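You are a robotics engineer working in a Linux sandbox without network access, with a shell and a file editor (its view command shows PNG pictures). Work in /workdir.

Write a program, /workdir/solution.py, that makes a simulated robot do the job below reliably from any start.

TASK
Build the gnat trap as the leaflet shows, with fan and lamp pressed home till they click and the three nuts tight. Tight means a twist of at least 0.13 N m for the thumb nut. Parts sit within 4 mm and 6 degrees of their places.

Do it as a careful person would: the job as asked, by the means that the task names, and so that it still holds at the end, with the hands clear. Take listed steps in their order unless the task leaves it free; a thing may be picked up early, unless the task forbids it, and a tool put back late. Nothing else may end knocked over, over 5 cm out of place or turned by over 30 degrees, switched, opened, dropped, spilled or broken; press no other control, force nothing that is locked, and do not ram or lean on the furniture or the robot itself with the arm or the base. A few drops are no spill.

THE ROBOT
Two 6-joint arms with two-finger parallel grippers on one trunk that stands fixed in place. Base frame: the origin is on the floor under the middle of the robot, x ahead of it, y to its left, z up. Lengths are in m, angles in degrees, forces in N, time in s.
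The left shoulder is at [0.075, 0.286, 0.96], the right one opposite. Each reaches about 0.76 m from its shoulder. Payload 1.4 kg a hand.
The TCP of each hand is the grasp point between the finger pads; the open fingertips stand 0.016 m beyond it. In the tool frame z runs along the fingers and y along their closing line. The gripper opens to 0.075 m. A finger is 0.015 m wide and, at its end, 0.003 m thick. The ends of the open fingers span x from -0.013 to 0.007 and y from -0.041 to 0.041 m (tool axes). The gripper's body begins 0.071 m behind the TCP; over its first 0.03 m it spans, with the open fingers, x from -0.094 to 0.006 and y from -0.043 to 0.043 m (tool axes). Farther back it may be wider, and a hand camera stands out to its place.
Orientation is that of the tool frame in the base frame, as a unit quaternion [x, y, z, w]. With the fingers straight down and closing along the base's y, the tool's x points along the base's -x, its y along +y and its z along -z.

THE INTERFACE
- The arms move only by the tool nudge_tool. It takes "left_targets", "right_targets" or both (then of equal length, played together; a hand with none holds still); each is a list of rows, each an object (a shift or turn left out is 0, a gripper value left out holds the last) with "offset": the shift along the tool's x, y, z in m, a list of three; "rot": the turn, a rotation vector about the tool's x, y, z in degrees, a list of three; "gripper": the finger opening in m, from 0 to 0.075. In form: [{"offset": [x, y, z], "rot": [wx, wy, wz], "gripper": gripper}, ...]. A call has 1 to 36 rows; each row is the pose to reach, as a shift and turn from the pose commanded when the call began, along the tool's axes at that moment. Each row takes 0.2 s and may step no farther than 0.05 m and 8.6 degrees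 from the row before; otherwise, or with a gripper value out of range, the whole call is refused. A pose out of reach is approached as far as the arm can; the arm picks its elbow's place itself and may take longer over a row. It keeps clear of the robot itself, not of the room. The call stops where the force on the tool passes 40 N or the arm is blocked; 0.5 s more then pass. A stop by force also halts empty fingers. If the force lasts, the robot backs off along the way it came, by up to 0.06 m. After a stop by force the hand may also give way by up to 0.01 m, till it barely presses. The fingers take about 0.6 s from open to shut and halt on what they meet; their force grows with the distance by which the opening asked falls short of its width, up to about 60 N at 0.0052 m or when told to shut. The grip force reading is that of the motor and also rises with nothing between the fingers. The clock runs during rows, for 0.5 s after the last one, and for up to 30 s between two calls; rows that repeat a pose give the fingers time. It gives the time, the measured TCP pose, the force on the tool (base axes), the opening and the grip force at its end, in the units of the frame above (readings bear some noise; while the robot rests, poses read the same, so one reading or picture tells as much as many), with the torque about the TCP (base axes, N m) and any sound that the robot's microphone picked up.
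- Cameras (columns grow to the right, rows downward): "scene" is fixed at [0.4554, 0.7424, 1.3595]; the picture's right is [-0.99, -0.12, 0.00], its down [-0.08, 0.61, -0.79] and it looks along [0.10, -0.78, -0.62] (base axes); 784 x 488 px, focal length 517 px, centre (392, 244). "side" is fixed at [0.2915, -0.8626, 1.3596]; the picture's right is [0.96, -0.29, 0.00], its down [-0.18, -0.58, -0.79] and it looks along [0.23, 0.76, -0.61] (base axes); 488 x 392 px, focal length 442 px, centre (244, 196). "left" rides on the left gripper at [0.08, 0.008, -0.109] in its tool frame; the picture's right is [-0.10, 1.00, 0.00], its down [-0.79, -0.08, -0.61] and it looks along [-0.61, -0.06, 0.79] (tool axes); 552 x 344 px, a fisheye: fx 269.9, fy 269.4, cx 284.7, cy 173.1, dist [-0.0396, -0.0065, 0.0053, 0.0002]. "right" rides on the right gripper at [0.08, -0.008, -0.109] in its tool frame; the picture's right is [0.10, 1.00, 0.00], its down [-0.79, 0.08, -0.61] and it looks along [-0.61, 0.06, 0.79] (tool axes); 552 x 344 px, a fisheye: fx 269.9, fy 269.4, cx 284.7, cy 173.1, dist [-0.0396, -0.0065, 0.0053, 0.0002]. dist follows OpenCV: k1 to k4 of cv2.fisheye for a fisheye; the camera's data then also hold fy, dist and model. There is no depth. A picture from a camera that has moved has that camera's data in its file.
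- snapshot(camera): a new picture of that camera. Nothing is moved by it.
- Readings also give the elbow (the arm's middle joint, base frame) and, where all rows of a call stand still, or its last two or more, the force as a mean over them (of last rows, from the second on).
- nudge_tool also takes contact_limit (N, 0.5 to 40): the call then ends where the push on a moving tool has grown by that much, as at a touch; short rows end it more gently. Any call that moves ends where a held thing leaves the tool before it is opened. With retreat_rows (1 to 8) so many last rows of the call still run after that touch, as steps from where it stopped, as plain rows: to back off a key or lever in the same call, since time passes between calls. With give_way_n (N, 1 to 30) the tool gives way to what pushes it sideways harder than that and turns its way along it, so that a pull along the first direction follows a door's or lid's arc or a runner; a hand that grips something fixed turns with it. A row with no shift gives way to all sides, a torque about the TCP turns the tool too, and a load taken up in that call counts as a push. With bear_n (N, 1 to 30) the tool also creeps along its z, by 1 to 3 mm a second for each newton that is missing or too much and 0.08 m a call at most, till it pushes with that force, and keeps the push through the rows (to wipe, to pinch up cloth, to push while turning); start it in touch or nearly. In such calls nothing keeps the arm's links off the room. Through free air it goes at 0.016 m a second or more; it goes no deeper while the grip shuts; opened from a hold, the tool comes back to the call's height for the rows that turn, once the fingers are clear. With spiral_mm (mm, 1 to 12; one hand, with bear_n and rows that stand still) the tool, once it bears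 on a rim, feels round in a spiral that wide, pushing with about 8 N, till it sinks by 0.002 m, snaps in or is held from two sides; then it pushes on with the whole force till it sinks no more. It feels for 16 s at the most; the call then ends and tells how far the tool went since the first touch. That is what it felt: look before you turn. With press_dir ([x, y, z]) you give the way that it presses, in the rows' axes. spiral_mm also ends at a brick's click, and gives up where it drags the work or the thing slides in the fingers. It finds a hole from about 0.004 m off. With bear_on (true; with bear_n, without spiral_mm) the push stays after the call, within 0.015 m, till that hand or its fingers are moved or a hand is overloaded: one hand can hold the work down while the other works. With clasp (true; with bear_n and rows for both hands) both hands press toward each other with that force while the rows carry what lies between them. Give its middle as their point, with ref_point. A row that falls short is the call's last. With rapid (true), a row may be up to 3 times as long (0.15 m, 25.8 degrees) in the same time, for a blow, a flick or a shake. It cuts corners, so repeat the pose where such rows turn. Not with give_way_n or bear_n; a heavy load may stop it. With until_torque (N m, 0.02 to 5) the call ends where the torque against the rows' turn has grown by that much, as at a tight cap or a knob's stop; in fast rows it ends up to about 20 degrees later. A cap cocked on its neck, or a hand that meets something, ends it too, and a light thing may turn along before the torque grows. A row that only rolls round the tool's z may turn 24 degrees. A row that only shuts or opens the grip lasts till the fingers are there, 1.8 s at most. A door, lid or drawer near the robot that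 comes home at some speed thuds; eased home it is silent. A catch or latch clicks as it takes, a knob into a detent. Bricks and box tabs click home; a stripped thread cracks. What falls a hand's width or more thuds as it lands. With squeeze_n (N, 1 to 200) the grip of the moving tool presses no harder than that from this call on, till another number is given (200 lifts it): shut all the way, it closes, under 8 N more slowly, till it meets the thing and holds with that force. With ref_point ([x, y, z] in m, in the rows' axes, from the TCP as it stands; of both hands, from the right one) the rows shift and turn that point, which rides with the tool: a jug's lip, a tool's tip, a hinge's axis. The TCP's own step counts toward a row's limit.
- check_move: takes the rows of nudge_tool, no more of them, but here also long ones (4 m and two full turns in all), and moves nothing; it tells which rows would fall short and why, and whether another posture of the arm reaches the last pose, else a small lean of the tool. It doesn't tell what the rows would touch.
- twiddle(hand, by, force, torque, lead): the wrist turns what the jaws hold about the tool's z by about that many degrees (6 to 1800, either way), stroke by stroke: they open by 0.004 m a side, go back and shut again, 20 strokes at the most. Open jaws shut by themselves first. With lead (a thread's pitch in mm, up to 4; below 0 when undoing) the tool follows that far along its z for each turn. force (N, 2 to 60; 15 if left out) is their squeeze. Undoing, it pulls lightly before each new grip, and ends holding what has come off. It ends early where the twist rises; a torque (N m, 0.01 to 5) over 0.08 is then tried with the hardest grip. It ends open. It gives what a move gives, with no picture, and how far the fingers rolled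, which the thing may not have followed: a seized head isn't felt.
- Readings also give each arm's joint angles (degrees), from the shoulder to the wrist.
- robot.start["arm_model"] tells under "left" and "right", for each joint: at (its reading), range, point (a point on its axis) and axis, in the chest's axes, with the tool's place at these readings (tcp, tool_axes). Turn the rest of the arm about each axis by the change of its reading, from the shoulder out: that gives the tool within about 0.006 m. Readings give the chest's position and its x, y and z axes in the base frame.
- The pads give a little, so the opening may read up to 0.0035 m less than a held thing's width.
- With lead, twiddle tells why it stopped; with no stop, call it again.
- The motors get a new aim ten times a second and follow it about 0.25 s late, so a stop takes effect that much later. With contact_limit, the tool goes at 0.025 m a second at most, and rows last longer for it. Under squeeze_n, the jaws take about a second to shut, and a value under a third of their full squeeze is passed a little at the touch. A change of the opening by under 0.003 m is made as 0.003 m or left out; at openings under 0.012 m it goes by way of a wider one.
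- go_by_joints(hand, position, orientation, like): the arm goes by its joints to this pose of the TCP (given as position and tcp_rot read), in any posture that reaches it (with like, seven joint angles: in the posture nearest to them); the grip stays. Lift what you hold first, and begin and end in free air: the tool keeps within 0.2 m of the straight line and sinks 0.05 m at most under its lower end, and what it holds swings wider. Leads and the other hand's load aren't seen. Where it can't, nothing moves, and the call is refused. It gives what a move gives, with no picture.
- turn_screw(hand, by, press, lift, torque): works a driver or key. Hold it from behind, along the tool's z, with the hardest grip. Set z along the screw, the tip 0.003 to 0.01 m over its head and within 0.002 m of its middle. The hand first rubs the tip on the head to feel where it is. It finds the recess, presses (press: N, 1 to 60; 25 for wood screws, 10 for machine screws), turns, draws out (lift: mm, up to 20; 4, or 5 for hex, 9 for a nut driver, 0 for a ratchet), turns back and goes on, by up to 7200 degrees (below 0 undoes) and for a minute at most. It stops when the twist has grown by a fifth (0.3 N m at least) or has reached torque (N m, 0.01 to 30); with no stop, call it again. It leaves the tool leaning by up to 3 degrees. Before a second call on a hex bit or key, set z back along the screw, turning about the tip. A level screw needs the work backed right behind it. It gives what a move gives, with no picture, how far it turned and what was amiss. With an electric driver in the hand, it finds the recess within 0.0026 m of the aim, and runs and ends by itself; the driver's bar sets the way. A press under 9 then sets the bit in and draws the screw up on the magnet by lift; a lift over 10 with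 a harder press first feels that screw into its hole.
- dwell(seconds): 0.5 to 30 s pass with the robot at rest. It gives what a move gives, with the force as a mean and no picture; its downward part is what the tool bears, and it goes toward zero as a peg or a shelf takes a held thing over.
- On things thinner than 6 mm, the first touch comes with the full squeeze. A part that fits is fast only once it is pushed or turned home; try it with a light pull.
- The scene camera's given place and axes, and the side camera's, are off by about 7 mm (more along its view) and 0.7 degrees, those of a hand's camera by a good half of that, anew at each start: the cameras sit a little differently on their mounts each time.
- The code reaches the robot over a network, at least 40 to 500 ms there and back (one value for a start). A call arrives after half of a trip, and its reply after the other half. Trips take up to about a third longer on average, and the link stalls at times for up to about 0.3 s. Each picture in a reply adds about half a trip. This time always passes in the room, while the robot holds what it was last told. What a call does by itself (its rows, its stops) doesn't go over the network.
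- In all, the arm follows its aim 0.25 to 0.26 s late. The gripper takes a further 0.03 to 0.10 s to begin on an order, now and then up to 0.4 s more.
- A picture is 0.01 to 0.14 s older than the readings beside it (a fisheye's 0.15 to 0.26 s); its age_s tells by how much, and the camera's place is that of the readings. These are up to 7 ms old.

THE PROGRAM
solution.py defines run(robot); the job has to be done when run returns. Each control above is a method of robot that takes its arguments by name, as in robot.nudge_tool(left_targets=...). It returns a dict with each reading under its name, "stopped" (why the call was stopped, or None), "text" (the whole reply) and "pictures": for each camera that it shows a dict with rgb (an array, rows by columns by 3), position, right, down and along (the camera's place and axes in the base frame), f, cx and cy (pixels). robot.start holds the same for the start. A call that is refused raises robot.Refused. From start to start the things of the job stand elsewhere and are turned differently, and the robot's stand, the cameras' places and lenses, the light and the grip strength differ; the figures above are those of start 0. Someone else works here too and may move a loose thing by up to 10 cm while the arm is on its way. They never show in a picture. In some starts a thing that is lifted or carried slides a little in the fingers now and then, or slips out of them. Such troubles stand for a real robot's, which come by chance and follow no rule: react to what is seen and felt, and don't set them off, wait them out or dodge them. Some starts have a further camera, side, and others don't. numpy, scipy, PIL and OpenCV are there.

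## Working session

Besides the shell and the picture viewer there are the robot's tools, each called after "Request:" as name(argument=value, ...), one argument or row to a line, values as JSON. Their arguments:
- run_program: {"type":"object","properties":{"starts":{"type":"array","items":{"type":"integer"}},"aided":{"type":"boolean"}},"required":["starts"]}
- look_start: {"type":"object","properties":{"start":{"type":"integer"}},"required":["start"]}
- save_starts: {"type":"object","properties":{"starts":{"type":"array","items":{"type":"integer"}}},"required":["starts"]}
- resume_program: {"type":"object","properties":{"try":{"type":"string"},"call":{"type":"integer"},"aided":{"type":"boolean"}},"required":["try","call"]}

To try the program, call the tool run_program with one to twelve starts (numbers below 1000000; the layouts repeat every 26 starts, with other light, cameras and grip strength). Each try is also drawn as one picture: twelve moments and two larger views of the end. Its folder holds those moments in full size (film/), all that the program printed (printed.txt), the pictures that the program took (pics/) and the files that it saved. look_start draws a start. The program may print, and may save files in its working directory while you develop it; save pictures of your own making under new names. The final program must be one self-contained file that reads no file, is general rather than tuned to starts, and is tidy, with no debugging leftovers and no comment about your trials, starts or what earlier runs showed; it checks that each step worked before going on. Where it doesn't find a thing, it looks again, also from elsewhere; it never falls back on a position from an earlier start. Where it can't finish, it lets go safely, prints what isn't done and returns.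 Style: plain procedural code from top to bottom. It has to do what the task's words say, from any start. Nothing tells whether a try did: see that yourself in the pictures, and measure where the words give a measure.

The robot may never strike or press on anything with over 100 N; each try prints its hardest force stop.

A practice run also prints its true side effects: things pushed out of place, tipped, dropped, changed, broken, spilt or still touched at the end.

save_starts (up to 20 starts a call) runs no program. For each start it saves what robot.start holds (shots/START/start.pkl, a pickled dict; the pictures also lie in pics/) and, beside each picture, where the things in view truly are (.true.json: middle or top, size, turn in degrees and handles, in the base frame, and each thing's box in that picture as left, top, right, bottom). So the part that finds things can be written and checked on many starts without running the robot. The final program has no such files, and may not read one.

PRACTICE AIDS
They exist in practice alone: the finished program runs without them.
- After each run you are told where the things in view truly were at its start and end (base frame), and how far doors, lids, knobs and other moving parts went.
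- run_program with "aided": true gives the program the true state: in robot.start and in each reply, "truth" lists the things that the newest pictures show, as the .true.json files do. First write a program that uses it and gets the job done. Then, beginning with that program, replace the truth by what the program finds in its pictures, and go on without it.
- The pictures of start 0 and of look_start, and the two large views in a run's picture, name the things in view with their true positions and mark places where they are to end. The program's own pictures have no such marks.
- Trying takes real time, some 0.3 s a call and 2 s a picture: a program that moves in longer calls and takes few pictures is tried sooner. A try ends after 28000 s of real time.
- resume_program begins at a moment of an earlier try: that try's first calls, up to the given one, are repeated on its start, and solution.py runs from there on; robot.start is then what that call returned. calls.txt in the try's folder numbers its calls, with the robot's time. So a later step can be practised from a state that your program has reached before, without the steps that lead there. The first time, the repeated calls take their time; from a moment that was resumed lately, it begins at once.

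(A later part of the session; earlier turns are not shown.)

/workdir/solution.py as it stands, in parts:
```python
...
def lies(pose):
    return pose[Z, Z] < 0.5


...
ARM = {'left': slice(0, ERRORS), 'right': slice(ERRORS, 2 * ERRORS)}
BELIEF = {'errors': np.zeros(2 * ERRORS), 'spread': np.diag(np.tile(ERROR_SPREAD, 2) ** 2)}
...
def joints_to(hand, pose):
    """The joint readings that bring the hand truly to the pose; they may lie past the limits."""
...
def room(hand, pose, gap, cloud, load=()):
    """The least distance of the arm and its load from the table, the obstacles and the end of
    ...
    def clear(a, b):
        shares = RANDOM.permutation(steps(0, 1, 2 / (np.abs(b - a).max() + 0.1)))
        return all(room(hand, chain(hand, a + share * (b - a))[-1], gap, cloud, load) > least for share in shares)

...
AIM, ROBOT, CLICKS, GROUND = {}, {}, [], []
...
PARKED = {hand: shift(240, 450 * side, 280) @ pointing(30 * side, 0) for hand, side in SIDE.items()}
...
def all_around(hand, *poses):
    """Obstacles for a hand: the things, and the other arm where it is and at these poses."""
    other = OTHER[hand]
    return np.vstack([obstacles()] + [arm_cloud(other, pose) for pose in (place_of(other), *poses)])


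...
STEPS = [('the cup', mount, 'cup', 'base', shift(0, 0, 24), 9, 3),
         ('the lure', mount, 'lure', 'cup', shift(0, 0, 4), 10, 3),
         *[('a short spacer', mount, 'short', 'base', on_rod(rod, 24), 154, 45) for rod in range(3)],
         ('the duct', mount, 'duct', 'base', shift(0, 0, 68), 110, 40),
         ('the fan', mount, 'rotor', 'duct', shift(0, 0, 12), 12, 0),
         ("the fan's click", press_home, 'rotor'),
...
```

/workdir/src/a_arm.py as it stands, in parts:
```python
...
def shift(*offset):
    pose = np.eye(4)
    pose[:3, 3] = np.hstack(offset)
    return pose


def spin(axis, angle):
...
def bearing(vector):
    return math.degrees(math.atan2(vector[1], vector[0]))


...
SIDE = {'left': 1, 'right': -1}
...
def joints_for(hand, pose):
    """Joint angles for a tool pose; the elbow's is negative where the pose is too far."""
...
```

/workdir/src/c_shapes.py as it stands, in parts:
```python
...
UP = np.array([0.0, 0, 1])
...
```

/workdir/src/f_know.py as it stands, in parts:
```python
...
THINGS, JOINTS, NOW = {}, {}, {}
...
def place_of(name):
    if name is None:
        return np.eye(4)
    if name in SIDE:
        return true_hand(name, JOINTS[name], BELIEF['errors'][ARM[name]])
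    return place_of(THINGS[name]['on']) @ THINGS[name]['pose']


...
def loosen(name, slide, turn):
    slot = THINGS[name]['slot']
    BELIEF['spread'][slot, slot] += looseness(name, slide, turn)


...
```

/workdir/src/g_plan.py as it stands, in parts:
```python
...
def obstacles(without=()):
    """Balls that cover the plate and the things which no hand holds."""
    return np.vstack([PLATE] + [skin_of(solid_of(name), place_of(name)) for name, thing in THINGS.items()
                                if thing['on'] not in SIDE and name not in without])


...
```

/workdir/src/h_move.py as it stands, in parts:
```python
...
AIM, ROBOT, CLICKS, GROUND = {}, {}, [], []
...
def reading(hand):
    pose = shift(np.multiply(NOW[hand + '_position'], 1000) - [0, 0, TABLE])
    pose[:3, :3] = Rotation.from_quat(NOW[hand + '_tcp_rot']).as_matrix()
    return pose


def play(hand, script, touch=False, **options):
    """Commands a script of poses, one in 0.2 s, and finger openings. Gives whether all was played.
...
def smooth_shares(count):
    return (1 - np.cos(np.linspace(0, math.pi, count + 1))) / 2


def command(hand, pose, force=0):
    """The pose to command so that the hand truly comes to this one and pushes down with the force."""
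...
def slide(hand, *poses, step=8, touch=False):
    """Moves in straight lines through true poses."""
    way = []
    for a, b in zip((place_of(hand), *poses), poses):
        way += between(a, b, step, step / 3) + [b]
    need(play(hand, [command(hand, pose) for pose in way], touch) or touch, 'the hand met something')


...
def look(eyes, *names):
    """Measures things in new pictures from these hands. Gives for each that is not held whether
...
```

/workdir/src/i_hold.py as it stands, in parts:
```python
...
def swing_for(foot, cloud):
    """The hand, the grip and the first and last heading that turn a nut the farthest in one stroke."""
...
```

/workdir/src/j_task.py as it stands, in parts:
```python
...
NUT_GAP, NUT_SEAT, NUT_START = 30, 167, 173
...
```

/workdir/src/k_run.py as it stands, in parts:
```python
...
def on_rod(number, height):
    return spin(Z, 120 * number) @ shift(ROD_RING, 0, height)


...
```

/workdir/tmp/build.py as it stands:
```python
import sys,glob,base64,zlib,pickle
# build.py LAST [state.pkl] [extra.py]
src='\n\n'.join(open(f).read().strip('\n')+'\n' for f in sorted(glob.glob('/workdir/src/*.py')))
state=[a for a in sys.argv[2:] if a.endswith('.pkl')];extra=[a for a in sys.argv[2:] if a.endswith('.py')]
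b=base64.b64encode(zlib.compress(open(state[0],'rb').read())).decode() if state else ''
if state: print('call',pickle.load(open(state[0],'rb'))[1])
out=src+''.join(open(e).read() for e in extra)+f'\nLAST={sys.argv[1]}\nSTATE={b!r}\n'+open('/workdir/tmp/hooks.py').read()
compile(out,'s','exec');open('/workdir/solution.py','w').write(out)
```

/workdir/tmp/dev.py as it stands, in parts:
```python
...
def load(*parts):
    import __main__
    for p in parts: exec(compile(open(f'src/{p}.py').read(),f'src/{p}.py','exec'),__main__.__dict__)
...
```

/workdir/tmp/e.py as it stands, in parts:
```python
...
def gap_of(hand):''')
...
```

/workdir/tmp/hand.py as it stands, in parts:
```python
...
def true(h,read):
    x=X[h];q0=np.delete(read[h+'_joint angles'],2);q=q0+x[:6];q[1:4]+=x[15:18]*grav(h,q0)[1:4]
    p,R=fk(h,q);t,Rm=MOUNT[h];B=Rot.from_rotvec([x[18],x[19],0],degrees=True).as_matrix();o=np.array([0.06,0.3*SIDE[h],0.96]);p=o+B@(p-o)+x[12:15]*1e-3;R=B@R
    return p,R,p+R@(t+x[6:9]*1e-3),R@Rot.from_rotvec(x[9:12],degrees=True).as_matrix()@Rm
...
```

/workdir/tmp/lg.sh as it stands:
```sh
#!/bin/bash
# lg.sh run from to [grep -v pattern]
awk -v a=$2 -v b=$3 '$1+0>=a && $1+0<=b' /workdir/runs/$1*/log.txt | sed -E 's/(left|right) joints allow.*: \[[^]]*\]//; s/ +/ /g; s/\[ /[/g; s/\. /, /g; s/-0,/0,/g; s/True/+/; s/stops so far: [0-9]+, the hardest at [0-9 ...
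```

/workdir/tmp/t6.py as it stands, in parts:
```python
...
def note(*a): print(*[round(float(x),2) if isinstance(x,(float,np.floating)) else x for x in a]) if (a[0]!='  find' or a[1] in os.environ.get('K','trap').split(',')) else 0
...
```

```bash
cd /workdir && W=170 tmp/lg.sh 027_start34 40 80; W=170 tmp/lg.sh 027_start31 188 210
```

```text
 40 r 19 t87 z279.7 F [0, 0.2 0.5] T-0.01 gap74.9/0 
 40 find trap 0.98 [503.4 -175.8 -1, ] 1.0
 40 find roof 0.99 [540.4 -384.3 -0.2] 1.0
 40 find duct 0.95 [645.2 9.8 -0.5] 1.0
 40 find rack 1.08 [365.4 -377.6 -1.3] 1.0
 40 find block 1.16 [349.3 -143.4 -1.4] 1.0
 40 find grid 1.19 [548.8 257.7 -0.3] 1.0
 40 find cup 0.56 [534.2 251.8 -0.2] 1.0
 40 find cup 0.97 [461.2 1.8 -0.9] 1.0
 40 find rotor 1.14 [413.1 211.5 0.1] 1.0
 40 find lamp 0.93 [304.3 81.8 11.2] -0.02
 40 find lure 1.09 [481, 126.3 0, ] 1.0
 40 find nut 1.07 [525.9 -633.9 0.1] 1.0
 40 find nut 1.07 [455.8 -559.3 -0.4] 1.0
 40 find nut 0.68 [481, 124.8 0, ] 1.0
 40 find nut 1.0 [358, -627.8 -0.1] 1.0
 40 find long 0.56 [239.2 275.2 8, ] -0.03
 40 find long 0.96 [393.3 -428.3 9.1] 1.0
 40 find long 1.0 [396.9 -328.4 9.3] 1.0
 40 find long 0.92 [395.1 -378.3 9.4] 1.0
 40 find short 1.01 [319.1 -238.5 -1.3] 1.0
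 40 find short 0.87 [404.1 -561.9 -0.8] 1.0
 40 find short 0.95 [358, -226.3 -0.9] 1.0
 40 survey missing []
 40 == step 0 the cup real 197 cpu 24
 40 plan cup left 60 1.6
 41 l 2 t118 z280.2 F [0.1 -0.7 0.4] T0.01 gap17.5/0 
 42 l 23 t124 z140.8 F [-1.2 0.3 0.8] T0.00 gap17.5/0 
 43 see l43 cup + 0.92 203 [1.8 -1.8 0.1 0, -0.1 0, ] chi 0
 44 l 28 t131 z75.5 F [-1.2 1.2 0.9] T0.00 gap17.5/0 
 45 see l45 cup + 0.77 180 [-1.4 -0.4 -3.2 0.2 0.4 0, ] chi 4
 46 l 8 t134 z25.5 F [-0.6 0, 1.7] T0.00 gap17.5/0 
 47 see l47 cup + 0.74 112 [0.1 0.4 -0.6 -0.1 0, 0, ] chi 1
 48 l 2 t136 z25.5 F [-0.8 1.2 1.8] T0.01 gap17.5/0 
 49 l 2 t137 z27.1 F [-0.4 -0.7 2, ] T0.01 gap3.9/33 30 
 50 l 2 t138 z32.2 F [-0.4 0, -1.8] T0.02 gap3.9/32 
 51 held cup SLID [-1.7 1.1 5, -0.1 -0.7 0.8] 0.85 | still 0.69
 52 l 5 t142 z61.8 F [0.6 -0.8 -2.3] T0.00 gap3.9/32 
 53 l 27 t148 z230.3 F [-2.3 1.8 -1.2] T0.00 gap3.9/31 
 54 held cup SLID [0.3 -1.4 -2, 0, -1.8 -0.3] 0.84 | still 0.8
 54 see l54 base + 0.82 73 [0.7 1.5 0, 0, 0, 0.1] chi 0
 55 r 2 t151 z279.7 F [0.1 0, 0.3] T-0.01 gap74.9/0 
 56 r 17 t155 z196.1 F [-2.5 -0.3 -0.5] T0.04 gap74.9/0 
 57 see r57 base + 0.71 465 [-1.1 0, 0.6 0, -0.1 0.1] chi 1
 58 l 2 t157 z229.6 F [-0.9 1.6 -1.4] T0.01 gap3.9/32 
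 59 l 17 t161 z78.3 F [-1.2 1.4 0, ] T0.05 gap3.9/31 
 61 see r60 base + 0.70 334 [-0.2 -0.2 0, 0, 0, -0.1] chi 1
 61 see l61 base + 0.74 540 [0.9 0.9 -0.3 -0.1 0, 0.2] chi 2
 61 held cup [0.1 0.1 -0.2 0, -0.1 0, ] 0.88 0.76 | still 0.88 0.76
 61 miss [-0.3 -0.8 17.3]
 62 l 4 t165 z61.7 F [-0.2 -0.1 0.6] T0.01 gap3.9/32 
 64 see r63 base + 0.71 318 [-0.1 -0.1 0, 0, 0, 0, ] chi 0
 64 see l64 base + 0.71 445 [0.3 0.4 -0.3 0, 0, 0.1] chi 1
 64 held cup [-0.1 -0.2 0, -0.1 -0.4 0, ] 0.92 0.75 | still 0.92 0.75
 64 miss [-0.2 -0.5 1.3]
 65 l 2 t168 z60.6 F [-3.2 4, 0.8] T0.03 gap3.9/32 
 66 l 5 t170 z52.6 F [-2.5 1.7 4, ] T0.10 gap3.9/32 
 66 down 0.0 [0.6 -0.9 1, ] 4.0
 67 l 2 t172 z50.3 F [0, 0.2 0.2] T0.02 gap12.9/0 
 68 l 17 t176 z206.3 F [0.7 -0.1 -0.7] T-0.02 gap12.9/0 
 70 see r69 base + 0.74 508 [-0.3 -0.7 0, 0, 0, -0.1] chi 1
 70 see l70 base + 0.76 146 [0.8 0.9 1, 0, 0, 0.1] chi 1
 70 see r69 cup + 0.94 107 [1, 1.7 -1.2 0.6 -0.1 0, ] chi 2
 70 see l70 cup None 0.00 0 [0, 0, 0, 0, 0, 0.] chi 0
 70 seen [+] [1, 1.5 -1.1 0.5 0, 0, ]
 70 TROUBLE no way in for the hand 1116
 71 r 2 t178 z196.3 F [-0.4 -0.8 0, ] T0.01 gap74.9/0 
 72 r 17 t183 z283.1 F [2.2 -1.3 1.6] T0.00 gap74.9/0 
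 73 l 2 t184 z207.7 F [1.8 -2, 0.8] T-0.02 gap22.6/0 
 73 TROUBLE no way in for the hand 1116
 74 l 2 t186 z208.0 F [0.1 0.7 -0.4] T-0.01 gap32.8/0 
 74 TROUBLE no way in for the hand 1116
 75 l 2 t188 z207.9 F [-1.1 -0.3 -0.1] T-0.03 gap42.9/0 
 75 TROUBLE no way in for the hand 1116
 76 l 2 t190 z207.9 F [0.3 0.1 0.6] T0.01 gap52.6/0 
 76 TROUBLE no way in for the hand 1116
 77 l 2 t192 z206.7 F [2.1 -2.3 -0.5] T0.00 gap62.8/0 
 77 TROUBLE no way in for the hand 1116
 78 l 2 t193 z206.7 F [2.1 -3, 0.2] T-0.01 gap72.9/0 
 79 l 2 t194 z206.8 F [1.9 -2.7 0.9] T0.00 gap72.9/0 
 80 r 2 t196 z283.1 F [0.5 0.2 0.7] T0.00 gap74.9/0 
 80 == end real 558 cpu 88
 188 l 26 t446 z282.6 F [-0.7 -1.2 -1.9] T0.03 gap30.0/0 
 189 r 2 t447 z280.2 F [1.4 0.3 -0.8] T-0.01 gap74.9/0 
 190 l 2 t449 z283.2 F [-1.3 -0.5 0.1] T0.01 gap40.1/0 
 191 l 4 t450 z279.9 F [-1.6 -0.2 -1.5] T0.01 gap74.9/0 
 192 r 4 t452 z280.5 F [0.6 0.2 0.6] T0.01 gap74.9/0 
 193 l 7 t454 z247.6 F [-0.5 0, 0, ] T0.01 gap74.9/0 
 195 l 14 t457 z242.3 F [-1.8 -0.1 -0.7] T0.01 gap74.9/0 
 197 l 14 t461 z248.4 F [-3.2 -1.1 -1.3] T-0.02 gap74.9/0 
 199 l 12 t464 z259.6 F [-2.2 0, 0.1] T-0.01 gap74.9/0 
 201 l 16 t468 z258.6 F [-0.9 0.8 -0.6] T-0.02 gap74.9/0 
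 203 l 14 t472 z251.8 F [-1.7 1.5 -1.2] T0.05 gap74.9/0 
 205 l 16 t476 z259.9 F [-2, 1.7 -0.6] T0.03 gap74.9/0 
 207 l 18 t478 z279.2 F [0.2 -0.5 -0.3] T-0.01 gap74.9/0 left hand out of reach, approached as far as the arm can: row 7 (row 7: joint 4 at its end (1 is at the shoulder)
 207 TROUBLE the hand met something above the table 1163
 208 l 2 t480 z279.2 F [0.3 -0.1 -1.3] T-0.01 gap74.9/0 
 209 l 3 t481 z287.0 F [-2.2 1.7 -2, ] T0.04 gap74.9/0 
 210 l 19 t486 z283.3 F [0.9 1.3 0.6] T0.01 gap74.9/0 
```

```bash
cd /workdir && W=150 tmp/lg.sh 027_start41 915 975 " see |lag" | awk '{ if ($2=="r"||$2=="l") {printf "%s %s z%s F%s %s %s %s %s\n",$1,$3,$5,$7,$8,$9,$10,$11} else print}' | sed 's/zz/z/; s/gap//' | paste -sd'|' | sed 's/| */| /g' | fold -w 4000
```

```text
915 12 z185.2 F[-2.3 -0.4 -0.1] T-0.03 29.9/0| 916 13 z187.7 F[-2.3 -2.3 -0.9] T0.03 20.8/34| 917 12 z184.6 F[-2.1 -0.8 -0.7] T0.01 29.8/0| 920 2 z184.4 F[-0.7 -1.2 -0.1] T-0.03 29.8/0| 920 nut z 167.44 2000.0 base [486.3 -123.5] 2.14| 921 13 z186.7 F[1.2 1.1 0.6] T-0.02 19.7/32| 922 12 z183.7 F[0, 0.2 0.2] T0.00 29.8/0| 925 2 z184.1 F[-1, -0.1 -0.6] T0.01 29.8/0| 925 nut z 167.16 2100.0 base [486.2 -123.6] 2.27| 926 7 z178.9 F[1.4 0.8 18, ] T-0.02| 927 2 z178.9 F[0.7 1.2 18.2] T-0.06 19.4/59| 928 2 z178.9 F[0.7 0.6 18.2] T-0.07 19.4/58| 928 idle -0.05 [0.7, 0.6, 18.2]| 929 7 z179.2 F[-0.6 -0.2 19.2] T0.04 19.4/59| 929 twist 2125.0 0.09 0 [-0.6, -0.2, 19.2]| 930 7 z180.5 F[-1.9 -0.5 17.8] T0.00 19.4/59| 930 twist 2150.0 0.05 0 [-1.9, -0.5, 17.8]| 931 7 z181.4 F[0, -1.1 18.3] T0.05 19.4/59| 931 twist 2175.0 0.1 0 [0.0, -1.1, 18.3]| 932 7 z182.7 F[0.7 -0.4 18.3] T0.08 19.4/59| 932 twist 2200.0 0.13 0 [0.7, -0.4, 18.3]| 933 16 z184.5 F[-1, -1, -0.3] T-0.01 30.2/0| 936 2 z184.1 F[-0.1 1.2 0.1] T0.03 30.2/0| 936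 nut z 167.0 2200.0 base [486.3 -123.2] 2.05| 937 7 z178.7 F[0, 0, 18.5] T-0.06 20.2/59| 938 2 z178.7 F[0.7 0.3 18.3] T-0.07 20.2/59| 939 2 z178.7 F[-0.4 -0.1 18.9] T-0.05 20.2/59| 939 idle -0.06 [-0.4, -0.1, 18.9]| 940 6 z178.1 F[-0.4 -0.8 18.6] T0.11 19.4/59| 941 2 z178.1 F[-1.2 -0.5 18.8] T0.08 19.4/59| 942 2 z178.1 F[0.2 -1, 19.1] T0.07 19.4/59| 942 twist 2215.0 0.15 0 [0.2, -1.0, 19.1]| 943 6 z179.2 F[-1.6 -0.7 17.2] T0.11 19.4/59| 944 2 z179.2 F[-1.3 -0.3 18.1] T0.13 19.4/59| 945 2 z179.2 F[0.1 -1, 17.5] T0.14 19.4/59| 945 twist 2230.0 0.19 0 [0.1, -1.0, 17.5]| 946 6 z179.7 F[0.4 -0.6 17.8] T0.15 19.4/59| 947 2 z179.7 F[0.4 -0.3 18.1] T0.09 19.4/59| 948 2 z179.7 F[-0.6 -1, 18, ] T0.09| 948 twist 2245.0 0.17 0 [-0.6, -1.0, 18.0]| 949 6 z180.7 F[0.1 -0.6 16.9] T0.12 19.4/59| 950 2 z180.7 F[0.1 -0.8 15.8] T0.13 19.4/59| 951 2 z180.7 F[1.2 -1.1 16.8] T0.07 19.4/59| 951 twist 2260.0 0.17 0 [1.2, -1.1, 16.8]| 952 6 z181.3 F[0.3 -1, 17, ] T0.10| 953 2 z181.2 F[-0.7 -1.1 18.1] T0.15 19.4/59| 954 2 z181.2 F[0.1 -1.4 18, ] T0.07| 954 twist 2275.0 0.17 0 [0.1, -1.4, 18.0]| 955 6 z182.1 F[-0.2 -2.1 16, ] T0.07| 955 twist 2290.0 0.13 0 [-0.2, -2.1, 16.0]| 956 6 z182.2 F[-0.3 -2.3 17.4] T0.09 19.4/59| 956 twist 2300.0 0.15 0 [-0.3, -2.3, 17.4]| 957 16 z185.5 F[1.8 0.7 0.9] T-0.01 30.2/0| 960 2 z184.6 F[-1.5 -0.9 0, ] T-0.01| 960 nut z 166.99 2300.0 base [486.1 -122.7] 1.92| 961 7 z180.0 F[0.6 0, 18.1] T-0.07 20.2/59| 962 2 z179.9 F[0.3 0.4 16.4] T-0.12 20.2/59| 963 2 z179.9 F[-1.4 -0.5 19, ] T-0.11| 963 idle -0.1 [-1.4, -0.5, 19.0]| 964 6 z179.0 F[3.3 -1.9 16.6] T0.51 19.5/59| 965 2 z179.1 F[2.5 -1.1 16.3] T0.46 19.5/59| 966 2 z179.2 F[3.2 0, 16.3] T0.46 19.5/59| 966 twist 2315.0 0.58 1 [3.2, 0.0, 16.3]| 967 6 z179.0 F[-1.5 -1.9 20.4] T0.21 19.5/59| 968 2 z179.0 F[-1.1 -2.1 18.7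] T0.15 19.7/59| 969 2 z179.0 F[-1.8 -2.6 19.4] T0.15 19.5/59| 969 twist 2330.0 0.27 2 [-1.8, -2.6, 19.4]| 970 5 z184.6 F[0.4 -0.2 -0.7] T0.02 29.6/0| 971 5 z222.7 F[-0.7 0.5 -1.1] T0.00 29.6/0| 973 tight + 167.0 2330.0 base [471.5 -129, ] -10.79| 974 22 z279.8 F[-0.5 1.4 -0.5] T0.01 29.6/0| 975 26 z283.8 F[1.6 0.6 -0.1] T-0.02 74.7/0| 975 == step 19 a nut real 5184 cpu 521| 975 plan nut 8 right 0 1.3
```

```bash
cd /workdir && ls runs/027_start41/state*; grep -nE "nut z" runs/027_start41/log.txt | head -8; W=150 tmp/lg.sh 027_start41 766 775; python3 - <<'E'
import json,glob
f=sorted(glob.glob('/workdir/shots/0/pics/*.true.json'))[0]
d=json.load(open(f));print(type(d), str(d)[:900])
E
```

```text
runs/027_start41/state0_40.pkl
runs/027_start41/state10_539.pkl
runs/027_start41/state11_539.pkl
runs/027_start41/state12_573.pkl
runs/027_start41/state13_607.pkl
runs/027_start41/state14_641.pkl
runs/027_start41/state15_673.pkl
runs/027_start41/state16_706.pkl
runs/027_start41/state17_809.pkl
runs/027_start41/state18_857.pkl
runs/027_start41/state19_975.pkl
runs/027_start41/state1_83.pkl
runs/027_start41/state20_1008.pkl
runs/027_start41/state2_127.pkl
runs/027_start41/state3_200.pkl
runs/027_start41/state4_253.pkl
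runs/027_start41/state5_297.pkl
runs/027_start41/state6_345.pkl
runs/027_start41/state7_387.pkl
runs/027_start41/state8_387.pkl
runs/027_start41/state9_419.pkl
runs/027_start41/state9_498.pkl
1006: 714 nut z 172.97 0 base [ 485.3 -124.3] 2.59
1020: 725 nut z 171.96 400.0 base [ 485.7 -124.8] 2.36
1034: 736 nut z 170.78 800.0 base [ 485.9 -124.8] 2.46
1048: 747 nut z 169.66 1200.0 base [ 485.8 -124.5] 2.22
1062: 758 nut z 168.56 1600.0 base [ 485.8 -124.7] 2.28
1076: 769 nut z 167.45 2000.0 base [ 486. -125.] 2.42
1084: 774 nut z 167.15 2100.0 base [ 486.2 -124.8] 2.44
1113: 793 nut z 166.99 2200.0 base [ 486.1 -124.6] 2.17
 766 r 12 t1779 z183.8 F [5.4 1, -0.5] T-0.02 gap30.4/0 + 
 768 see l767 base + 0.72 560 [0.1 0, 0, 0, 0, -0.2] chi 0
 768 see r768 base + 0.68 282 [0.7 0, 0.7 0, -0.1 0.4] chi 1
 768 see l767 nut6 + 0.90 20 [-0.1 -0.1 0, 0, 0, 0, ] chi 0
 768 see r768 nut6 + 0.97 62 [0, -0.1 0, 0, 0, 0, ] chi 0
 769 r 2 t1781 z185.2 F [-2.4 -0.4 -0.6] T-0.02 gap30.4/0 
 769 nut z 167.45 2000.0 base [486, -125.] 2.42
 770 r 13 t1785 z186.9 F [-2.3 -2.5 -1.8] T0.07 gap21.0/33 + 35 
 771 r 12 t1789 z184.0 F [-2.8 0, -0.1] T-0.02 gap29.9/0 + 
 773 see l772 base + 0.72 561 [0.1 0.4 0, 0, 0, -0.3] chi 0
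 773 see r773 base + 0.73 281 [0.2 -0.4 -0.1 0, 0, 0.3] chi 1
 773 see l772 nut6 + 0.74 19 [0.1 0.1 0, 0, 0, 0, ] chi 0
 773 see r773 nut6 + 0.94 62 [0, 0, 0, 0, 0, 0.] chi 0
 774 r 2 t1791 z184.0 F [-2.6 -0.1 -0.6] T-0.05 gap29.9/0 
 774 nut z 167.15 2100.0 base [486.2 -124.8] 2.44
 775 r 7 t1793 z177.7 F [0.2 -1.1 19.8] T0.00 gap20.6/59 + 200 
<class 'dict'> {'time_s': 0.0, 'things': [{'name': 'gnat trap base', 'centre': [0.59, -0.06, 0.807], 'size': [0.164, 0.164, 0.175], 'yaw': -90.0, 'tilt': 0, 'foot_top_z': [0.72, 0.895], 'box': [217, 194, 259, 287]}, {'name': 'catch cup', 'centre': [0.46, 0.103, 0.74], 'size': [0.082, 0.082, 0.04], 'yaw': 2.0, 'tilt': 0, 'foot_top_z': [0.72, 0.76], 'box': [271, 145, 321, 198]}, {'name': 'scent lure', 'centre': [0.392, 0.234, 0.732], 'size': [0.025, 0.025, 0.024], 'yaw': -13.0, 'tilt': 0, 'foot_top_z': [0.72, 0.744], 'box': [363, 120, 381, 140]}, {'name': 'fan duct', 'centre': [0.708, 0.113, 0.737], 'size': [0.131, 0.117, 0.034], 'yaw': 91.0, 'tilt': 0, 'foot_top_z': [0.72, 0.754], 'box': [275, 234, 326, 267]}, {'name': 'lamp grid', 'centre': [0.548, 0.333, 0.732], 'size': [0.092, 0.09, 0.024], 'yaw': -15.0, 'tilt': 0, 'foot_top_z': [0.72, 0.744], 'box': [388, 173, 423, 205]}, {'name': 'rain roof', 'cent
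```

```bash
cd /workdir && cat > tmp/x5.py <<'E'

def tighten(rod):
    robot=ROBOT['robot'];NOW.update(robot.start)
    for h in SIDE: AIM[h],JOINTS[h]=reading(h),joints_for(h,reading(h))
    foot = (place_of('base') @ on_rod(rod, NUT_SEAT + 3))[:3, 3]
    name = min(THINGS, key=lambda name: norm(place_of(name)[:3, 3] - foot))
    THINGS[name]['pose'][Z,3]=167.4
    hand, grip, first, last = swing_for(shift(foot), obstacles([name]))
    def tool(heading, height=0): return shift(place_of(name)[:3, 3] + height * UP) @ spin(Z, heading) @ grip
    def arc(start, end, force=0):
        shares = smooth_shares(3 + math.ceil(abs(end - start) / 15))
        return [command(hand, tool(start + (end - start) * share), force) for share in [*shares[1:], 1, 1]]
    def truth(tag):
        T=[]
        for _ in range(2):
            play(hand,[AIM[hand]]*2,touch=True);T.append(np.r_[NOW[hand+'_torque'],NOW[hand+'_wrist_force']])
        t=robot.snapshot(camera=hand)['truth'];t=t['things'] if isinstance(t,dict) else t
        b=[x for x in t if 'base' in x['name']];n=[x for x in t if 'nut' in x['name'] and x['centre'][2]>0.8]
        T=np.mean(T,0)
        note('X',tag,'head %.1f'%bearing(place_of(hand)[:3,Y]),'T %.2f %.2f %.2f'%tuple(T[:3]),'F',T[3:],'gap %.1f'%gap_of(hand),'nut',[(x['yaw'],x['centre'][2]) for x in n],'base',[(x['yaw'],x['tilt'],x['centre'][:2]) for x in b])
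    turned=2000
    for force in FORCES:
        for _ in range(2):
            loosen('base', 3, 3);look(list(SIDE),'base',name)
        slide(hand, tool(first), step=4)
        truth('open')
        play(hand,[0] + [command(hand, tool(first), force*f) for f in (.25,.5,.75,1,1,1)],touch=True,rapid=True,squeeze_n=200)
        truth('shut')
        b0=None;h=first
        while h>last:
            play(hand,arc(h,h-10,force),touch=True,rapid=True);h-=10;turned+=10
            truth(turned)
            t=robot.snapshot(camera=hand)['truth'] if 0 else None
        play(hand,[command(hand, tool(h), force*f) for f in (.6,.25,0,0)]+[NUT_GAP],touch=True)
        truth('let')
        play(hand, arc(last, first), rapid=True)
    raise KeyError('end')
FORCES=(20,20,20)
E
python3 tmp/build.py 99 runs/027_start41/state16_706.pkl tmp/x5.py; sed -n '768,771p' runs/027_start41/calls.txt | cut -c1-150
```

```text
call 706
768 1780.0 s snapshot
769 1781.4 s nudge_tool
770 1785.2 s nudge_tool
771 1788.6 s nudge_tool
```

Request:
resume_program(
  try="027_start41",
  call=769,
  aided=true,
)

```text
start 41: the program ran to its end; ended at 2313 s after 194 calls; force stops 0; side effects: none; picture: runs/028_start41/film.png
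truly, at the start (base frame, m): gnat trap base middle [0.484, -0.114, 0.807], turned -88.0 degrees; catch cup middle [0.359, 0.087, 0.74], turned -172.0 degrees; scent lure middle [0.455, 0.154, 0.732], turned -18.0 degrees; fan duct middle [0.596, 0.097, 0.737], turned 175.0 degrees; lamp grid middle [0.535, 0.266, 0.732], turned 88.0 degrees; rain roof middle [0.61, -0.334, 0.736], turned -2.0 degrees; short spacer middle [0.471, -0.373, 0.742], turned -106.0 degrees; long spacer middle [0.374, -0.295, 0.774], turned -95.0 degrees; short spacer middle [0.45, -0.228, 0.742], turned 177.0 degrees; long spacer middle [0.369, -0.345, 0.774], turned -95.0 degrees; short spacer middle [0.638, -0.499, 0.742], turned -79.0 degrees; long spacer middle [0.364, -0.394, 0.774], turned -95.0 degrees; fan rotor middle [0.383, 0.318, 0.73], turned -160.0 degrees; violet lamp middle [0.441, 0.206, 0.731], turned -126.0 degrees; thumb nut middle [0.377, -0.232, 0.726], turned 83.0 degrees; thumb nut middle [0.32, -0.48, 0.726], turned 157.0 degrees
truly, at the end (base frame, m): gnat trap base middle [0.479, 0.008, 0.807], turned 8.0 degrees; catch cup middle [0.48, 0.009, 0.764], turned -82.0 degrees; scent lure middle [0.479, 0.009, 0.76], turned 37.0 degrees; fan duct middle [0.495, 0.003, 0.805], turned -112.0 degrees; lamp grid middle [0.48, 0.009, 0.828], turned 131.0 degrees; rain roof middle [0.48, 0.009, 0.899], turned 127.0 degrees; short spacer middle [0.539, -0.015, 0.766], turned -42.0 degrees; long spacer middle [0.471, 0.072, 0.838], turned 16.0 degrees; short spacer middle [0.42, -0.02, 0.766], turned -69.0 degrees; long spacer middle [0.428, -0.03, 0.838], turned 40.0 degrees; short spacer middle [0.471, 0.073, 0.766], turned 47.0 degrees; long spacer middle [0.539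, -0.016, 0.838], turned 33.0 degrees; fan rotor middle [0.481, 0.009, 0.809], turned -53.0 degrees; violet lamp middle [0.48, 0.009, 0.849], turned -108.0 degrees; thumb nut middle [0.377, -0.232, 0.726], turned 83.0 degrees; thumb nut middle [0.32, -0.48, 0.726], turned 157.0 degrees
Trouble with a nut's tightening: the hand met something.
Trouble with a nut's tightening: the hand met something.
Trouble with a nut's tightening: the fingers missed the nut.
Trouble with a nut's tightening: the hand met something above the table.
Trouble with a nut's tightening: the fingers missed the nut.
Trouble with a nut's tightening: the fingers missed the nut.
Not done: a nut's tightening, a nut, a nut's tightening, a nut, a nut's tightening
```

```bash
cd /workdir; grep " X " runs/028*/log.txt | head -45 | sed -E 's/ +/ /g; s/\[ /[/g; s/^ ?[0-9]+ X //; s/[(),]//g' 
```

```text
(no output)
```

```bash
cd /workdir && head -30 runs/028*/log.txt | cut -c1-220; grep -n "def tighten\|^STEPS" solution.py
```

```text
 706 == step 16 a nut's tightening real 1882 cpu 2
 706 plan turn nut 6 right 35 60.0 -40.0
 707   . r 2 t1784 z185.1 F [-2.5  0.1 -0.8] T0.01 gap30.4/0 
 708   . l 2 t1785 z270.5 F [-0.7  0.8 -0.5] T0.02 gap74.7/0 
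 709   . l 15 t1789 z326.8 F [-0.7  1.3 -0.7] T-0.01 gap74.7/0 
 709 TROUBLE the hand met something 1089
 710   . r 2 t1790 z184.8 F [-3.1 -0.6 -1.5] T-0.05 gap40.3/0 
 711   . r 17 t1792 z182.3 F [-0.5  0.6  0.4] T-0.03 gap40.3/0 right hand out of reach, approached as far as the arm can: row 8 (row 8: the arm would meet the other arm; short by 0.02 m and 4.0 degrees)
 711 TROUBLE the hand met something 1089
 712   . r 2 t1794 z182.3 F [ 0.1  0.4 -0.6] T0.01 gap50.4/0 
 713   . r 7 t1796 z238.0 F [-0.2 -0.3 -1.7] T0.00 gap50.4/0 
 714   . r 32 t1803 z283.8 F [-0.6  0.6 -1.1] T-0.01 gap50.4/0 
 715   . l 2 t1804 z326.9 F [ 0.1 -0.1 -0.5] T0.02 gap74.7/0 
 716   . l 36 t1812 z278.0 F [-0.8 -0.9  0.3] T-0.04 gap74.7/0 
 717   . l 10 t1815 z281.8 F [ 0.5 -0.2 -0.1] T-0.01 gap74.7/0 
 718   . l 4 t1817 z280.3 F [1.4 0.7 0.8] T0.01 gap74.7/0 
 719   . r 4 t1818 z282.2 F [-0.8  0.6  0.2] T-0.01 gap75.0/0 
 720   . l 9 t1821 z258.9 F [ 1.7  0.9 -0.5] T0.02 gap74.7/0 
 722   . l 11 t1824 z261.5 F [-2.1 -2.1 -0.7] T-0.01 gap74.7/0 
 724   . l 13 t1828 z255.2 F [-1.7  0.  -0.7] T-0.04 gap74.7/0 
 726   . l 13 t1832 z255.7 F [-2.6  0.5  0.2] T0.03 gap74.7/0 
 728   . l 15 t1836 z258.7 F [-3.3 -0.6 -1.7] T-0.04 gap74.7/0 
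 730   . l 14 t1840 z254.2 F [-0.4 -0.4 -0.4] T0.01 gap74.7/0 
 732   . l 18 t1844 z258.6 F [ 0.8 -1.4  0.2] T0.00 gap74.7/0 
 734   . l 19 t1849 z299.2 F [-0.1  0.  -0.1] T0.01 gap74.7/0 
 736   . l 15 t1854 z260.9 F [0.3 0.2 0.3] T-0.02 gap74.7/0 
 738   . l 20 t1859 z279.9 F [1.4 0.7 1. ] T0.01 gap74.7/0 
 739   . r 7 t1861 z247.8 F [ 0.1 -0.9  0.1] T-0.02 gap75.0/0 
 741   . r 13 t1864 z252.6 F [-1.8  1.3 -0.8] T0.00 gap75.0/0 
 743   . r 17 t1869 z253.6 F [-0.1  0.4  0.9] T-0.01 gap75.0/0 
1628:def tighten(rod):
1698:STEPS = [('the cup', mount, 'cup', 'base', shift(0, 0, 24), 9, 3),
1763:def tighten(rod):
```

```bash
cd /workdir && echo "STEPS[16]=('x',tighten,0)" >> tmp/x5.py && python3 tmp/build.py 99 runs/027_start41/state16_706.pkl tmp/x5.py
```

```text
call 706
```

Request:
resume_program(
  try="027_start41",
  call=769,
  aided=true,
)

```text
start 41: the program ran to its end; ended at 1976 s after 171 calls; force stops 0; side effects: none; picture: runs/029_start41/film.png
truly, at the start (base frame, m): gnat trap base middle [0.484, -0.114, 0.807], turned -88.0 degrees; catch cup middle [0.359, 0.087, 0.74], turned -172.0 degrees; scent lure middle [0.455, 0.154, 0.732], turned -18.0 degrees; fan duct middle [0.596, 0.097, 0.737], turned 175.0 degrees; lamp grid middle [0.535, 0.266, 0.732], turned 88.0 degrees; rain roof middle [0.61, -0.334, 0.736], turned -2.0 degrees; short spacer middle [0.471, -0.373, 0.742], turned -106.0 degrees; long spacer middle [0.374, -0.295, 0.774], turned -95.0 degrees; short spacer middle [0.45, -0.228, 0.742], turned 177.0 degrees; long spacer middle [0.369, -0.345, 0.774], turned -95.0 degrees; short spacer middle [0.638, -0.499, 0.742], turned -79.0 degrees; long spacer middle [0.364, -0.394, 0.774], turned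 -95.0 degrees; fan rotor middle [0.383, 0.318, 0.73], turned -160.0 degrees; violet lamp middle [0.441, 0.206, 0.731], turned -126.0 degrees; thumb nut middle [0.377, -0.232, 0.726], turned 83.0 degrees; thumb nut middle [0.32, -0.48, 0.726], turned 157.0 degrees
truly, at the end (base frame, m): gnat trap base middle [0.479, -0.116, 0.807], turned -88.0 degrees; catch cup middle [0.478, -0.116, 0.764], turned 178.0 degrees; fan duct middle [0.472, -0.13, 0.805], turned 153.0 degrees; lamp grid middle [0.48, -0.115, 0.828], turned 38.0 degrees; rain roof middle [0.479, -0.116, 0.898], turned 32.0 degrees; short spacer middle [0.449, -0.173, 0.766], turned -138.0 degrees; long spacer middle [0.543, -0.113, 0.838], turned -78.0 degrees; short spacer middle [0.456, -0.054, 0.766], turned -164.0 degrees; long spacer middle [0.444, -0.062, 0.838], turned -55.0 degrees; short spacer middle [0.543, -0.114, 0.766], turned -51.0 degrees; long spacer middle [0.449, -0.172, 0.838], turned -61.0 degrees; fan rotor middle [0.478, -0.117, 0.809], turned -148.0 degrees; thumb nut middle [0.377, -0.232, 0.726], turned 83.0 degrees; thumb nut middle [0.32, -0.48, 0.726], turned 157.0 degrees; thumb nut middle [0.543, -0.113, 0.893], turned 166.0 degrees; lamp holder middle [0.345, -0.08, 0.729], turned -90.0 degrees
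bot))
         ~~~~^^^^^^^^^^^^
  File "solution.py", line 1747, in run
    action(*details)
    ~~~~~~^^^^^^^^^^
  File "solution.py", line 1798, in tighten
    raise KeyError('end')
KeyError: 'end'
```

```bash
cd /workdir; grep " X " runs/029*/log.txt | head -45 | sed -E 's/ +/ /g; s/\[ /[/g; s/^ ?[0-9]+ X //; s/[(),]//g'; tail -4 runs/029*/log.txt | cut -c1-200
```

```text
open head 150.3 T 0.00 -0.03 -0.01 F [1.1 0.6 0.4] gap 30.4 nut [64.0 0.893] base [-87.0 0 [0.479 -0.117]]
shut head 150.0 T 0.15 -0.05 -0.04 F [0.2 -0.4 19.6] gap 20.6 nut [63.0 0.893] base [-87.0 0 [0.479 -0.117]]
2010 head 140.6 T 0.17 -0.22 0.03 F [-1.8 -1.3 18.9] gap 20.6 nut [54.0 0.893] base [-87.0 0 [0.479 -0.117]]
2020 head 130.7 T 0.15 -0.18 0.09 F [-0.8 -0.7 19.3] gap 20.6 nut [45.0 0.893] base [-87.0 0 [0.479 -0.117]]
2030 head 120.7 T 0.17 -0.10 0.05 F [0.8 -0.2 18.9] gap 20.6 nut [35.0 0.893] base [-87.0 0 [0.479 -0.117]]
2040 head 110.7 T 0.10 -0.17 0.04 F [0.7 -0.2 18.2] gap 20.6 nut [25.0 0.893] base [-87.0 0 [0.479 -0.117]]
2050 head 100.9 T 0.08 -0.20 0.06 F [-1.5 -1.2 18.5] gap 20.6 nut [15.0 0.893] base [-87.0 0 [0.479 -0.117]]
2060 head 90.9 T 0.08 -0.17 0.05 F [-0.5 -1.1 17.4] gap 20.6 nut [5.0 0.893] base [-87.0 0 [0.479 -0.117]]
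2070 head 80.9 T 0.03 -0.15 0.04 F [-0.9 -0.7 19. ] gap 20.6 nut [-4.0 0.893] base [-87.0 0 [0.479 -0.117]]
2080 head 70.8 T 0.01 -0.16 0.06 F [-0.9 -1.1 18.6] gap 20.6 nut [-14.0 0.893] base [-87.0 0 [0.479 -0.117]]
2090 head 60.7 T -0.04 -0.02 -0.01 F [-0.9 -1. 17.9] gap 20.6 nut [-24.0 0.893] base [-87.0 0 [0.479 -0.117]]
2100 head 50.6 T 0.05 -0.12 0.03 F [-1.5 -1.9 17.6] gap 20.6 nut [-34.0 0.893] base [-87.0 0 [0.479 -0.117]]
let head 50.5 T -0.01 0.00 -0.01 F [2.4 1.2 -0.2] gap 30.6 nut [-33.0 0.893] base [-87.0 0 [0.479 -0.117]]
open head 149.9 T -0.04 -0.01 -0.04 F [-2.2 -0.1 0. ] gap 30.6 nut [-33.0 0.893] base [-87.0 0 [0.479 -0.117]]
shut head 150.3 T 0.08 0.01 0.01 F [0.3 0.9 18.7] gap 20.6 nut [-34.0 0.893] base [-87.0 0 [0.479 -0.117]]
2110 head 141.2 T 0.12 -0.11 0.07 F [0.8 -0.8 18.2] gap 20.6 nut [-43.0 0.893] base [-87.0 0 [0.479 -0.117]]
2120 head 131.1 T 0.15 -0.14 0.09 F [0.8 -0.8 18.6] gap 20.6 nut [-53.0 0.893] base [-87.0 0 [0.479 -0.117]]
2130 head 121.3 T 0.10 -0.10 0.12 F [0.8 -0.8 18.4] gap 20.6 nut [-63.0 0.893] base [-87.0 0 [0.479 -0.117]]
2140 head 111.8 T 0.10 -0.17 0.23 F [0.4 -1.4 18.2] gap 20.6 nut [-73.0 0.893] base [-87.0 0 [0.479 -0.117]]
2150 head 102.2 T 0.06 -0.13 0.33 F [-0.6 -0.6 18.4] gap 20.6 nut [-81.0 0.893] base [-87.0 0 [0.479 -0.117]]
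2160 head 91.8 T 0.13 -0.16 0.17 F [-1.6 -1.2 18.1] gap 20.6 nut [-91.0 0.893] base [-87.0 0 [0.479 -0.117]]
2170 head 81.7 T -0.01 -0.14 0.17 F [0. -1. 17.2] gap 20.6 nut [-101.0 0.893] base [-87.0 0 [0.479 -0.117]]
2180 head 71.8 T -0.08 -0.07 0.20 F [-0.3 -0.5 17.7] gap 20.6 nut [-111.0 0.893] base [-87.0 0 [0.479 -0.117]]
2190 head 61.5 T -0.08 0.04 0.14 F [1. -0.1 19. ] gap 20.6 nut [-121.0 0.893] base [-87.0 0 [0.479 -0.117]]
2200 head 52.1 T -0.12 0.08 0.23 F [0.8 -0.6 18.8] gap 20.8 nut [-130.0 0.893] base [-87.0 0 [0.479 -0.117]]
let head 50.5 T 0.04 -0.02 0.03 F [0.9 0.3 -0.4] gap 29.8 nut [-131.0 0.893] base [-88.0 0 [0.479 -0.116]]
open head 150.0 T -0.01 0.01 -0.01 F [-1.7 -0.7 0.2] gap 29.8 nut [-131.0 0.893] base [-88.0 0 [0.479 -0.116]]
shut head 150.6 T 0.14 -0.03 0.07 F [1.1 0.1 18.5] gap 20.2 nut [-131.0 0.893] base [-88.0 0 [0.479 -0.116]]
2210 head 141.5 T 0.21 -0.11 0.20 F [1.4 -1.3 18.2] gap 20.6 nut [-132.0 0.893] base [-88.0 0 [0.479 -0.116]]
2220 head 131.9 T 0.20 -0.22 0.22 F [-1.2 -1.3 17.4] gap 20.6 nut [-141.0 0.893] base [-88.0 0 [0.479 -0.116]]
2230 head 122.0 T 0.08 -0.10 0.23 F [2.2 -0.2 17.9] gap 20.6 nut [-150.0 0.893] base [-88.0 0 [0.479 -0.116]]
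2240 head 112.0 T 0.13 -0.07 0.29 F [1.5 -1.1 18.1] gap 20.6 nut [-160.0 0.893] base [-88.0 0 [0.479 -0.116]]
2250 head 102.5 T 0.03 -0.16 0.29 F [-1.1 -1.4 16.5] gap 20.6 nut [-169.0 0.893] base [-88.0 0 [0.479 -0.116]]
2260 head 92.2 T 0.06 -0.11 0.29 F [-1.4 -1.6 19.6] gap 20.6 nut [-177.0 0.893] base [-88.0 0 [0.479 -0.116]]
2270 head 82.0 T 0.10 -0.12 0.20 F [-0.8 -1.3 18.9] gap 20.6 nut [179.0 0.893] base [-88.0 0 [0.479 -0.116]]
2280 head 71.1 T -0.10 -0.17 0.08 F [-0.8 -0.5 17.1] gap 19.8 nut [179.0 0.893] base [-88.0 0 [0.479 -0.116]]
2290 head 61.8 T -0.08 0.07 0.20 F [0.7 0.3 19.5] gap 19.4 nut [176.0 0.893] base [-88.0 0 [0.479 -0.116]]
2300 head 51.9 T -0.12 0.03 0.14 F [-1.6 -1.1 18.2] gap 19.4 nut [166.0 0.893] base [-88.0 0 [0.479 -0.116]]
let head 50.6 T 0.01 0.01 -0.01 F [1.6 0.9 0.6] gap 30.2 nut [166.0 0.893] base [-88.0 0 [0.479 -0.116]]
    raise KeyError('end')
KeyError: 'end'

 877 == end real 761 cpu 5
```

```bash
cd /workdir && python3 tmp/build.py 99 && cat > tmp/st.py <<'E'
# usage: exec then state('027_start34','state0_40')
import sys,glob,pickle,os,time
os.makedirs('/tmp/t6',exist_ok=True);os.chdir('/tmp/t6')
os.system('cd /workdir; python3 tmp/build.py 99')
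exec(compile(open('/workdir/solution.py').read(),'solution.py','exec'))
def note(*a): pass
def state(r,name):
    RUN=glob.glob('/workdir/runs/'+r+'*')[0];f=sorted(glob.glob(f'{RUN}/state{name}_*.pkl') or glob.glob(f'{RUN}/state{name}.pkl'))[-1]
    k,n,*ds,ground=pickle.load(open(f,'rb'))
    THINGS.clear()
    for d,e in zip((BELIEF,THINGS,JOINTS,NOW,AIM),ds): d.update(e)
    GROUND[:]=ground
    return STEPS[k]
def show(*names):
    for n in names or THINGS: p=place_of(n);print(n,THINGS[n]['on'],p[:3,3],'zz %.2f'%p[2,2],'b %.0f'%bearing(p[:3,2] if lies(p) else p[:3,0]))
E
cat > tmp/t.py <<'E'
exec(open('/workdir/tmp/st.py').read())
for r,k in (('027_start34',0),('027_start32',5),('027_start38',5)):
    state(r,k)
    for h in SIDE:
        print(r,h,joints_for(h,PARKED[h]),joints_to(h,PARKED[h]),room(h,PARKED[h],30,obstacles()),room(h,PARKED[h],30,all_around(h)),BELIEF['errors'][ARM[h]][:10])
E
python3 tmp/t.py; W=250 tmp/lg.sh 027_start32 452 458 " see "; grep -h "out of reach" runs/027_*/log.txt | sed -E 's/.*(left|right) hand out of reach, approached as far as the arm can://; s/row [0-9]+//g; s/[0-9.]+ m and [0-9.]+ deg.*//' | cut -c1-90 | sort | uniq -c | sort -rn | head -12
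```

```text
027_start34 left [-38.3   1.3  98.7  80.   90.   -8.3] [-38.9   1.9  98.6  85.   92.9 -10.1] 13.97741986354319 13.97741986354319 [ 1.2  0.  -1.1 -3.9 -2.8  2.4  0.  -0.   0.1  0.2]
027_start34 right [-38.3   1.3  98.7  80.   90.   -8.3] [-35.8   0.9  98.3  80.   90.5  -4.8] 30.0 30.0 [-2.1 -0.3  0.2  0.4 -0.2 -3.2  0.   0.1  0.2  0.2]
027_start32 left [-38.3   1.3  98.7  80.   90.   -8.3] [-39.1   2.   98.   83.9  89.9  -8.3] 20.637360945344312 20.637360945344312 [ 1.2  0.4 -1.1 -2.9  0.6  0.4  0.   0.   0.4  0.2]
027_start32 right [-38.3   1.3  98.7  80.   90.   -8.3] [-36.9   1.4  98.   80.8  90.6  -7.6] 30.0 30.0 [-1.2  0.3  0.4 -0.5  0.  -0.5  0.   0.   0.4  0.2]
027_start38 left [-38.3   1.3  98.7  80.   90.   -8.3] [-38.2   0.8  99.   77.   90.5  -4.7] 30.0 30.0 [-0.2  0.6 -0.2  3.1 -0.3 -3.7  0.   0.   0.5  0.2]
027_start38 right [-38.3   1.3  98.7  80.   90.   -8.3] [-38.3   2.3  96.5  79.1  90.5  -6.8] 30.0 30.0 [-0.  -0.2  0.6  1.6  0.2 -1.5  0.1  0.   0.3  0.4]
 452 l 8 t972 z100.8 F [1, -1.6 -0.9] T0.02 gap4.4/32 
 452 down 10 [2.1 -0.9 -0.1] -0.9
 453 l 4 t974 z90.7 F [-3.4 2.8 6.4] T-0.02 gap4.4/33 
 453 down 0.0 [2.5 -0.7 -0.2] 6.4
 454 l 2 t975 z92.2 F [0.2 -0.4 -1.4] T0.01 gap13.4/0 
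 455 l 13 t978 z212.3 F [0.2 0, -0.9] T0.00 gap13.4/0 
 457 seen [+] [0.3 -1, -0.5 -0.5 0, -0.3]
 457 TROUBLE no way in for the hand 1116
 458 l 2 t980 z213.7 F [-1.2 0.3 -0.6] T-0.03 gap23.5/0 
 458 TROUBLE no way in for the hand 1116
     14   (: joint 4 at its end (1 is at the shoulder); short by 
```

```bash
cd /workdir && W=330 tmp/lg.sh 027_start39 536 542 " see "; W=330 tmp/lg.sh 027_start39 774 781 " see "; W=330 tmp/lg.sh 027_start42 535 539 " see "; W=200 tmp/lg.sh 027_start33 256 263 " see "
```

```text
 537 r 13 t1326 z147.7 F [-0.4 -0.3 17.2] T0.06 gap19.8/28 
 537 press 20 [10.1 0, -3.1 -0.2 1.9 -0.2]
 539 r 13 t1330 z162.5 F [-1.1 -0.3 1.3] T0.00 gap19.8/28 stopped in row 12 (right hand): the arm was blocked; the commanded pose is now the measured one
 540 r 2 t1331 z156.8 F [-0.8 0, 3.2] T0.02 gap19.8/28 
 541 r 2 t1333 z143.8 F [-0.5 -0.6 2.5] T0.01 gap24.8/0 
 542 r 9 t1336 z193.6 F [0.9 0.6 -1.2] T-0.05 gap24.8/0 
 542 seen [] [0, 0, 0, 0, 0, 0.]
 542 TROUBLE the hand met something 1089
 774 r 2 t1863 z204.3 F [1.2 0.7 -0.5] T-0.03 gap20.8/29 
 775 r 4 t1864 z200.9 F [5.4 1.4 6.4] T0.00 gap19.5/27 
 775 down 0.0 [0.1 -0.2 1.1] 6.4
 775 thread 60
 776 r 15 t1868 z201.4 F [-6.3 -3.9 -1.7] T0.00 gap19.5/27 
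 777 r 2 t1869 z200.9 F [-0.6 0, 0.8] T0.02 gap26.6/0 
 778 r 6 t1872 z180.4 F [-4.5 1, 26.6] T0.06 gap26.9/1 
 778 seen [] [0, 0, 0, 0, 0, 0.]
 778 TROUBLE the hand met something 1089
 779 r 2 t1874 z180.4 F [-4, 0.7 25.6] T0.05 gap36.2/0 
 780 r 12 t1877 z222.2 F [3.4 2.7 0.2] T0.00 gap36.8/0 
 780 TROUBLE the hand met something 1089
 781 r 2 t1878 z222.1 F [3.1 2.2 1.8] T0.02 gap46.7/0 
 536 l 14 t1086 z165.1 F [-1.4 1.9 3.6] T0.02 gap19.7/29 stopped in row 12 (left hand): the arm was blocked; the commanded pose is now the measured one
 537 l 2 t1087 z165.6 F [-1.5 0.3 2.9] T0.01 gap19.7/29 
 538 l 2 t1088 z152.7 F [0, -0.4 1.3] T-0.01 gap24.8/0 
 539 l 9 t1091 z204.0 F [-0.4 -0.1 -2, ] T0.00 gap24.8/0 
 539 seen [] [0, 0, 0, 0, 0, -0.]
 539 TROUBLE the hand met something 1089
 256 l 10 t674 z28.4 F [-1.1 -0.7 1.5] T0.02 gap29.7/0 
 258 l 2 t675 z28.4 F [-0.4 -1, 1, ] T0.01 gap29.7/0 
 259 l 2 t677 z28.1 F [0.6 0.4 -0.2] T0.00 gap14.5/30 30 
 260 l 2 t678 z33.5 F [-0.3 0.1 -1.8] T-0.01 gap14.5/31 
 261 held rotor [0.5 0.5 -1.3 -0.3 -0.4 -0.3] 0.93 | still 0.93
 262 l 3 t680 z49.0 F [-0.3 -0.3 -0.9] T0.01 gap14.5/31 
 262 TROUBLE no free way for the hand 1118
 263 l 2 t683 z49.1 F [-0.4 -0.1 -1.9] T0.00 gap14.5/31 
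```

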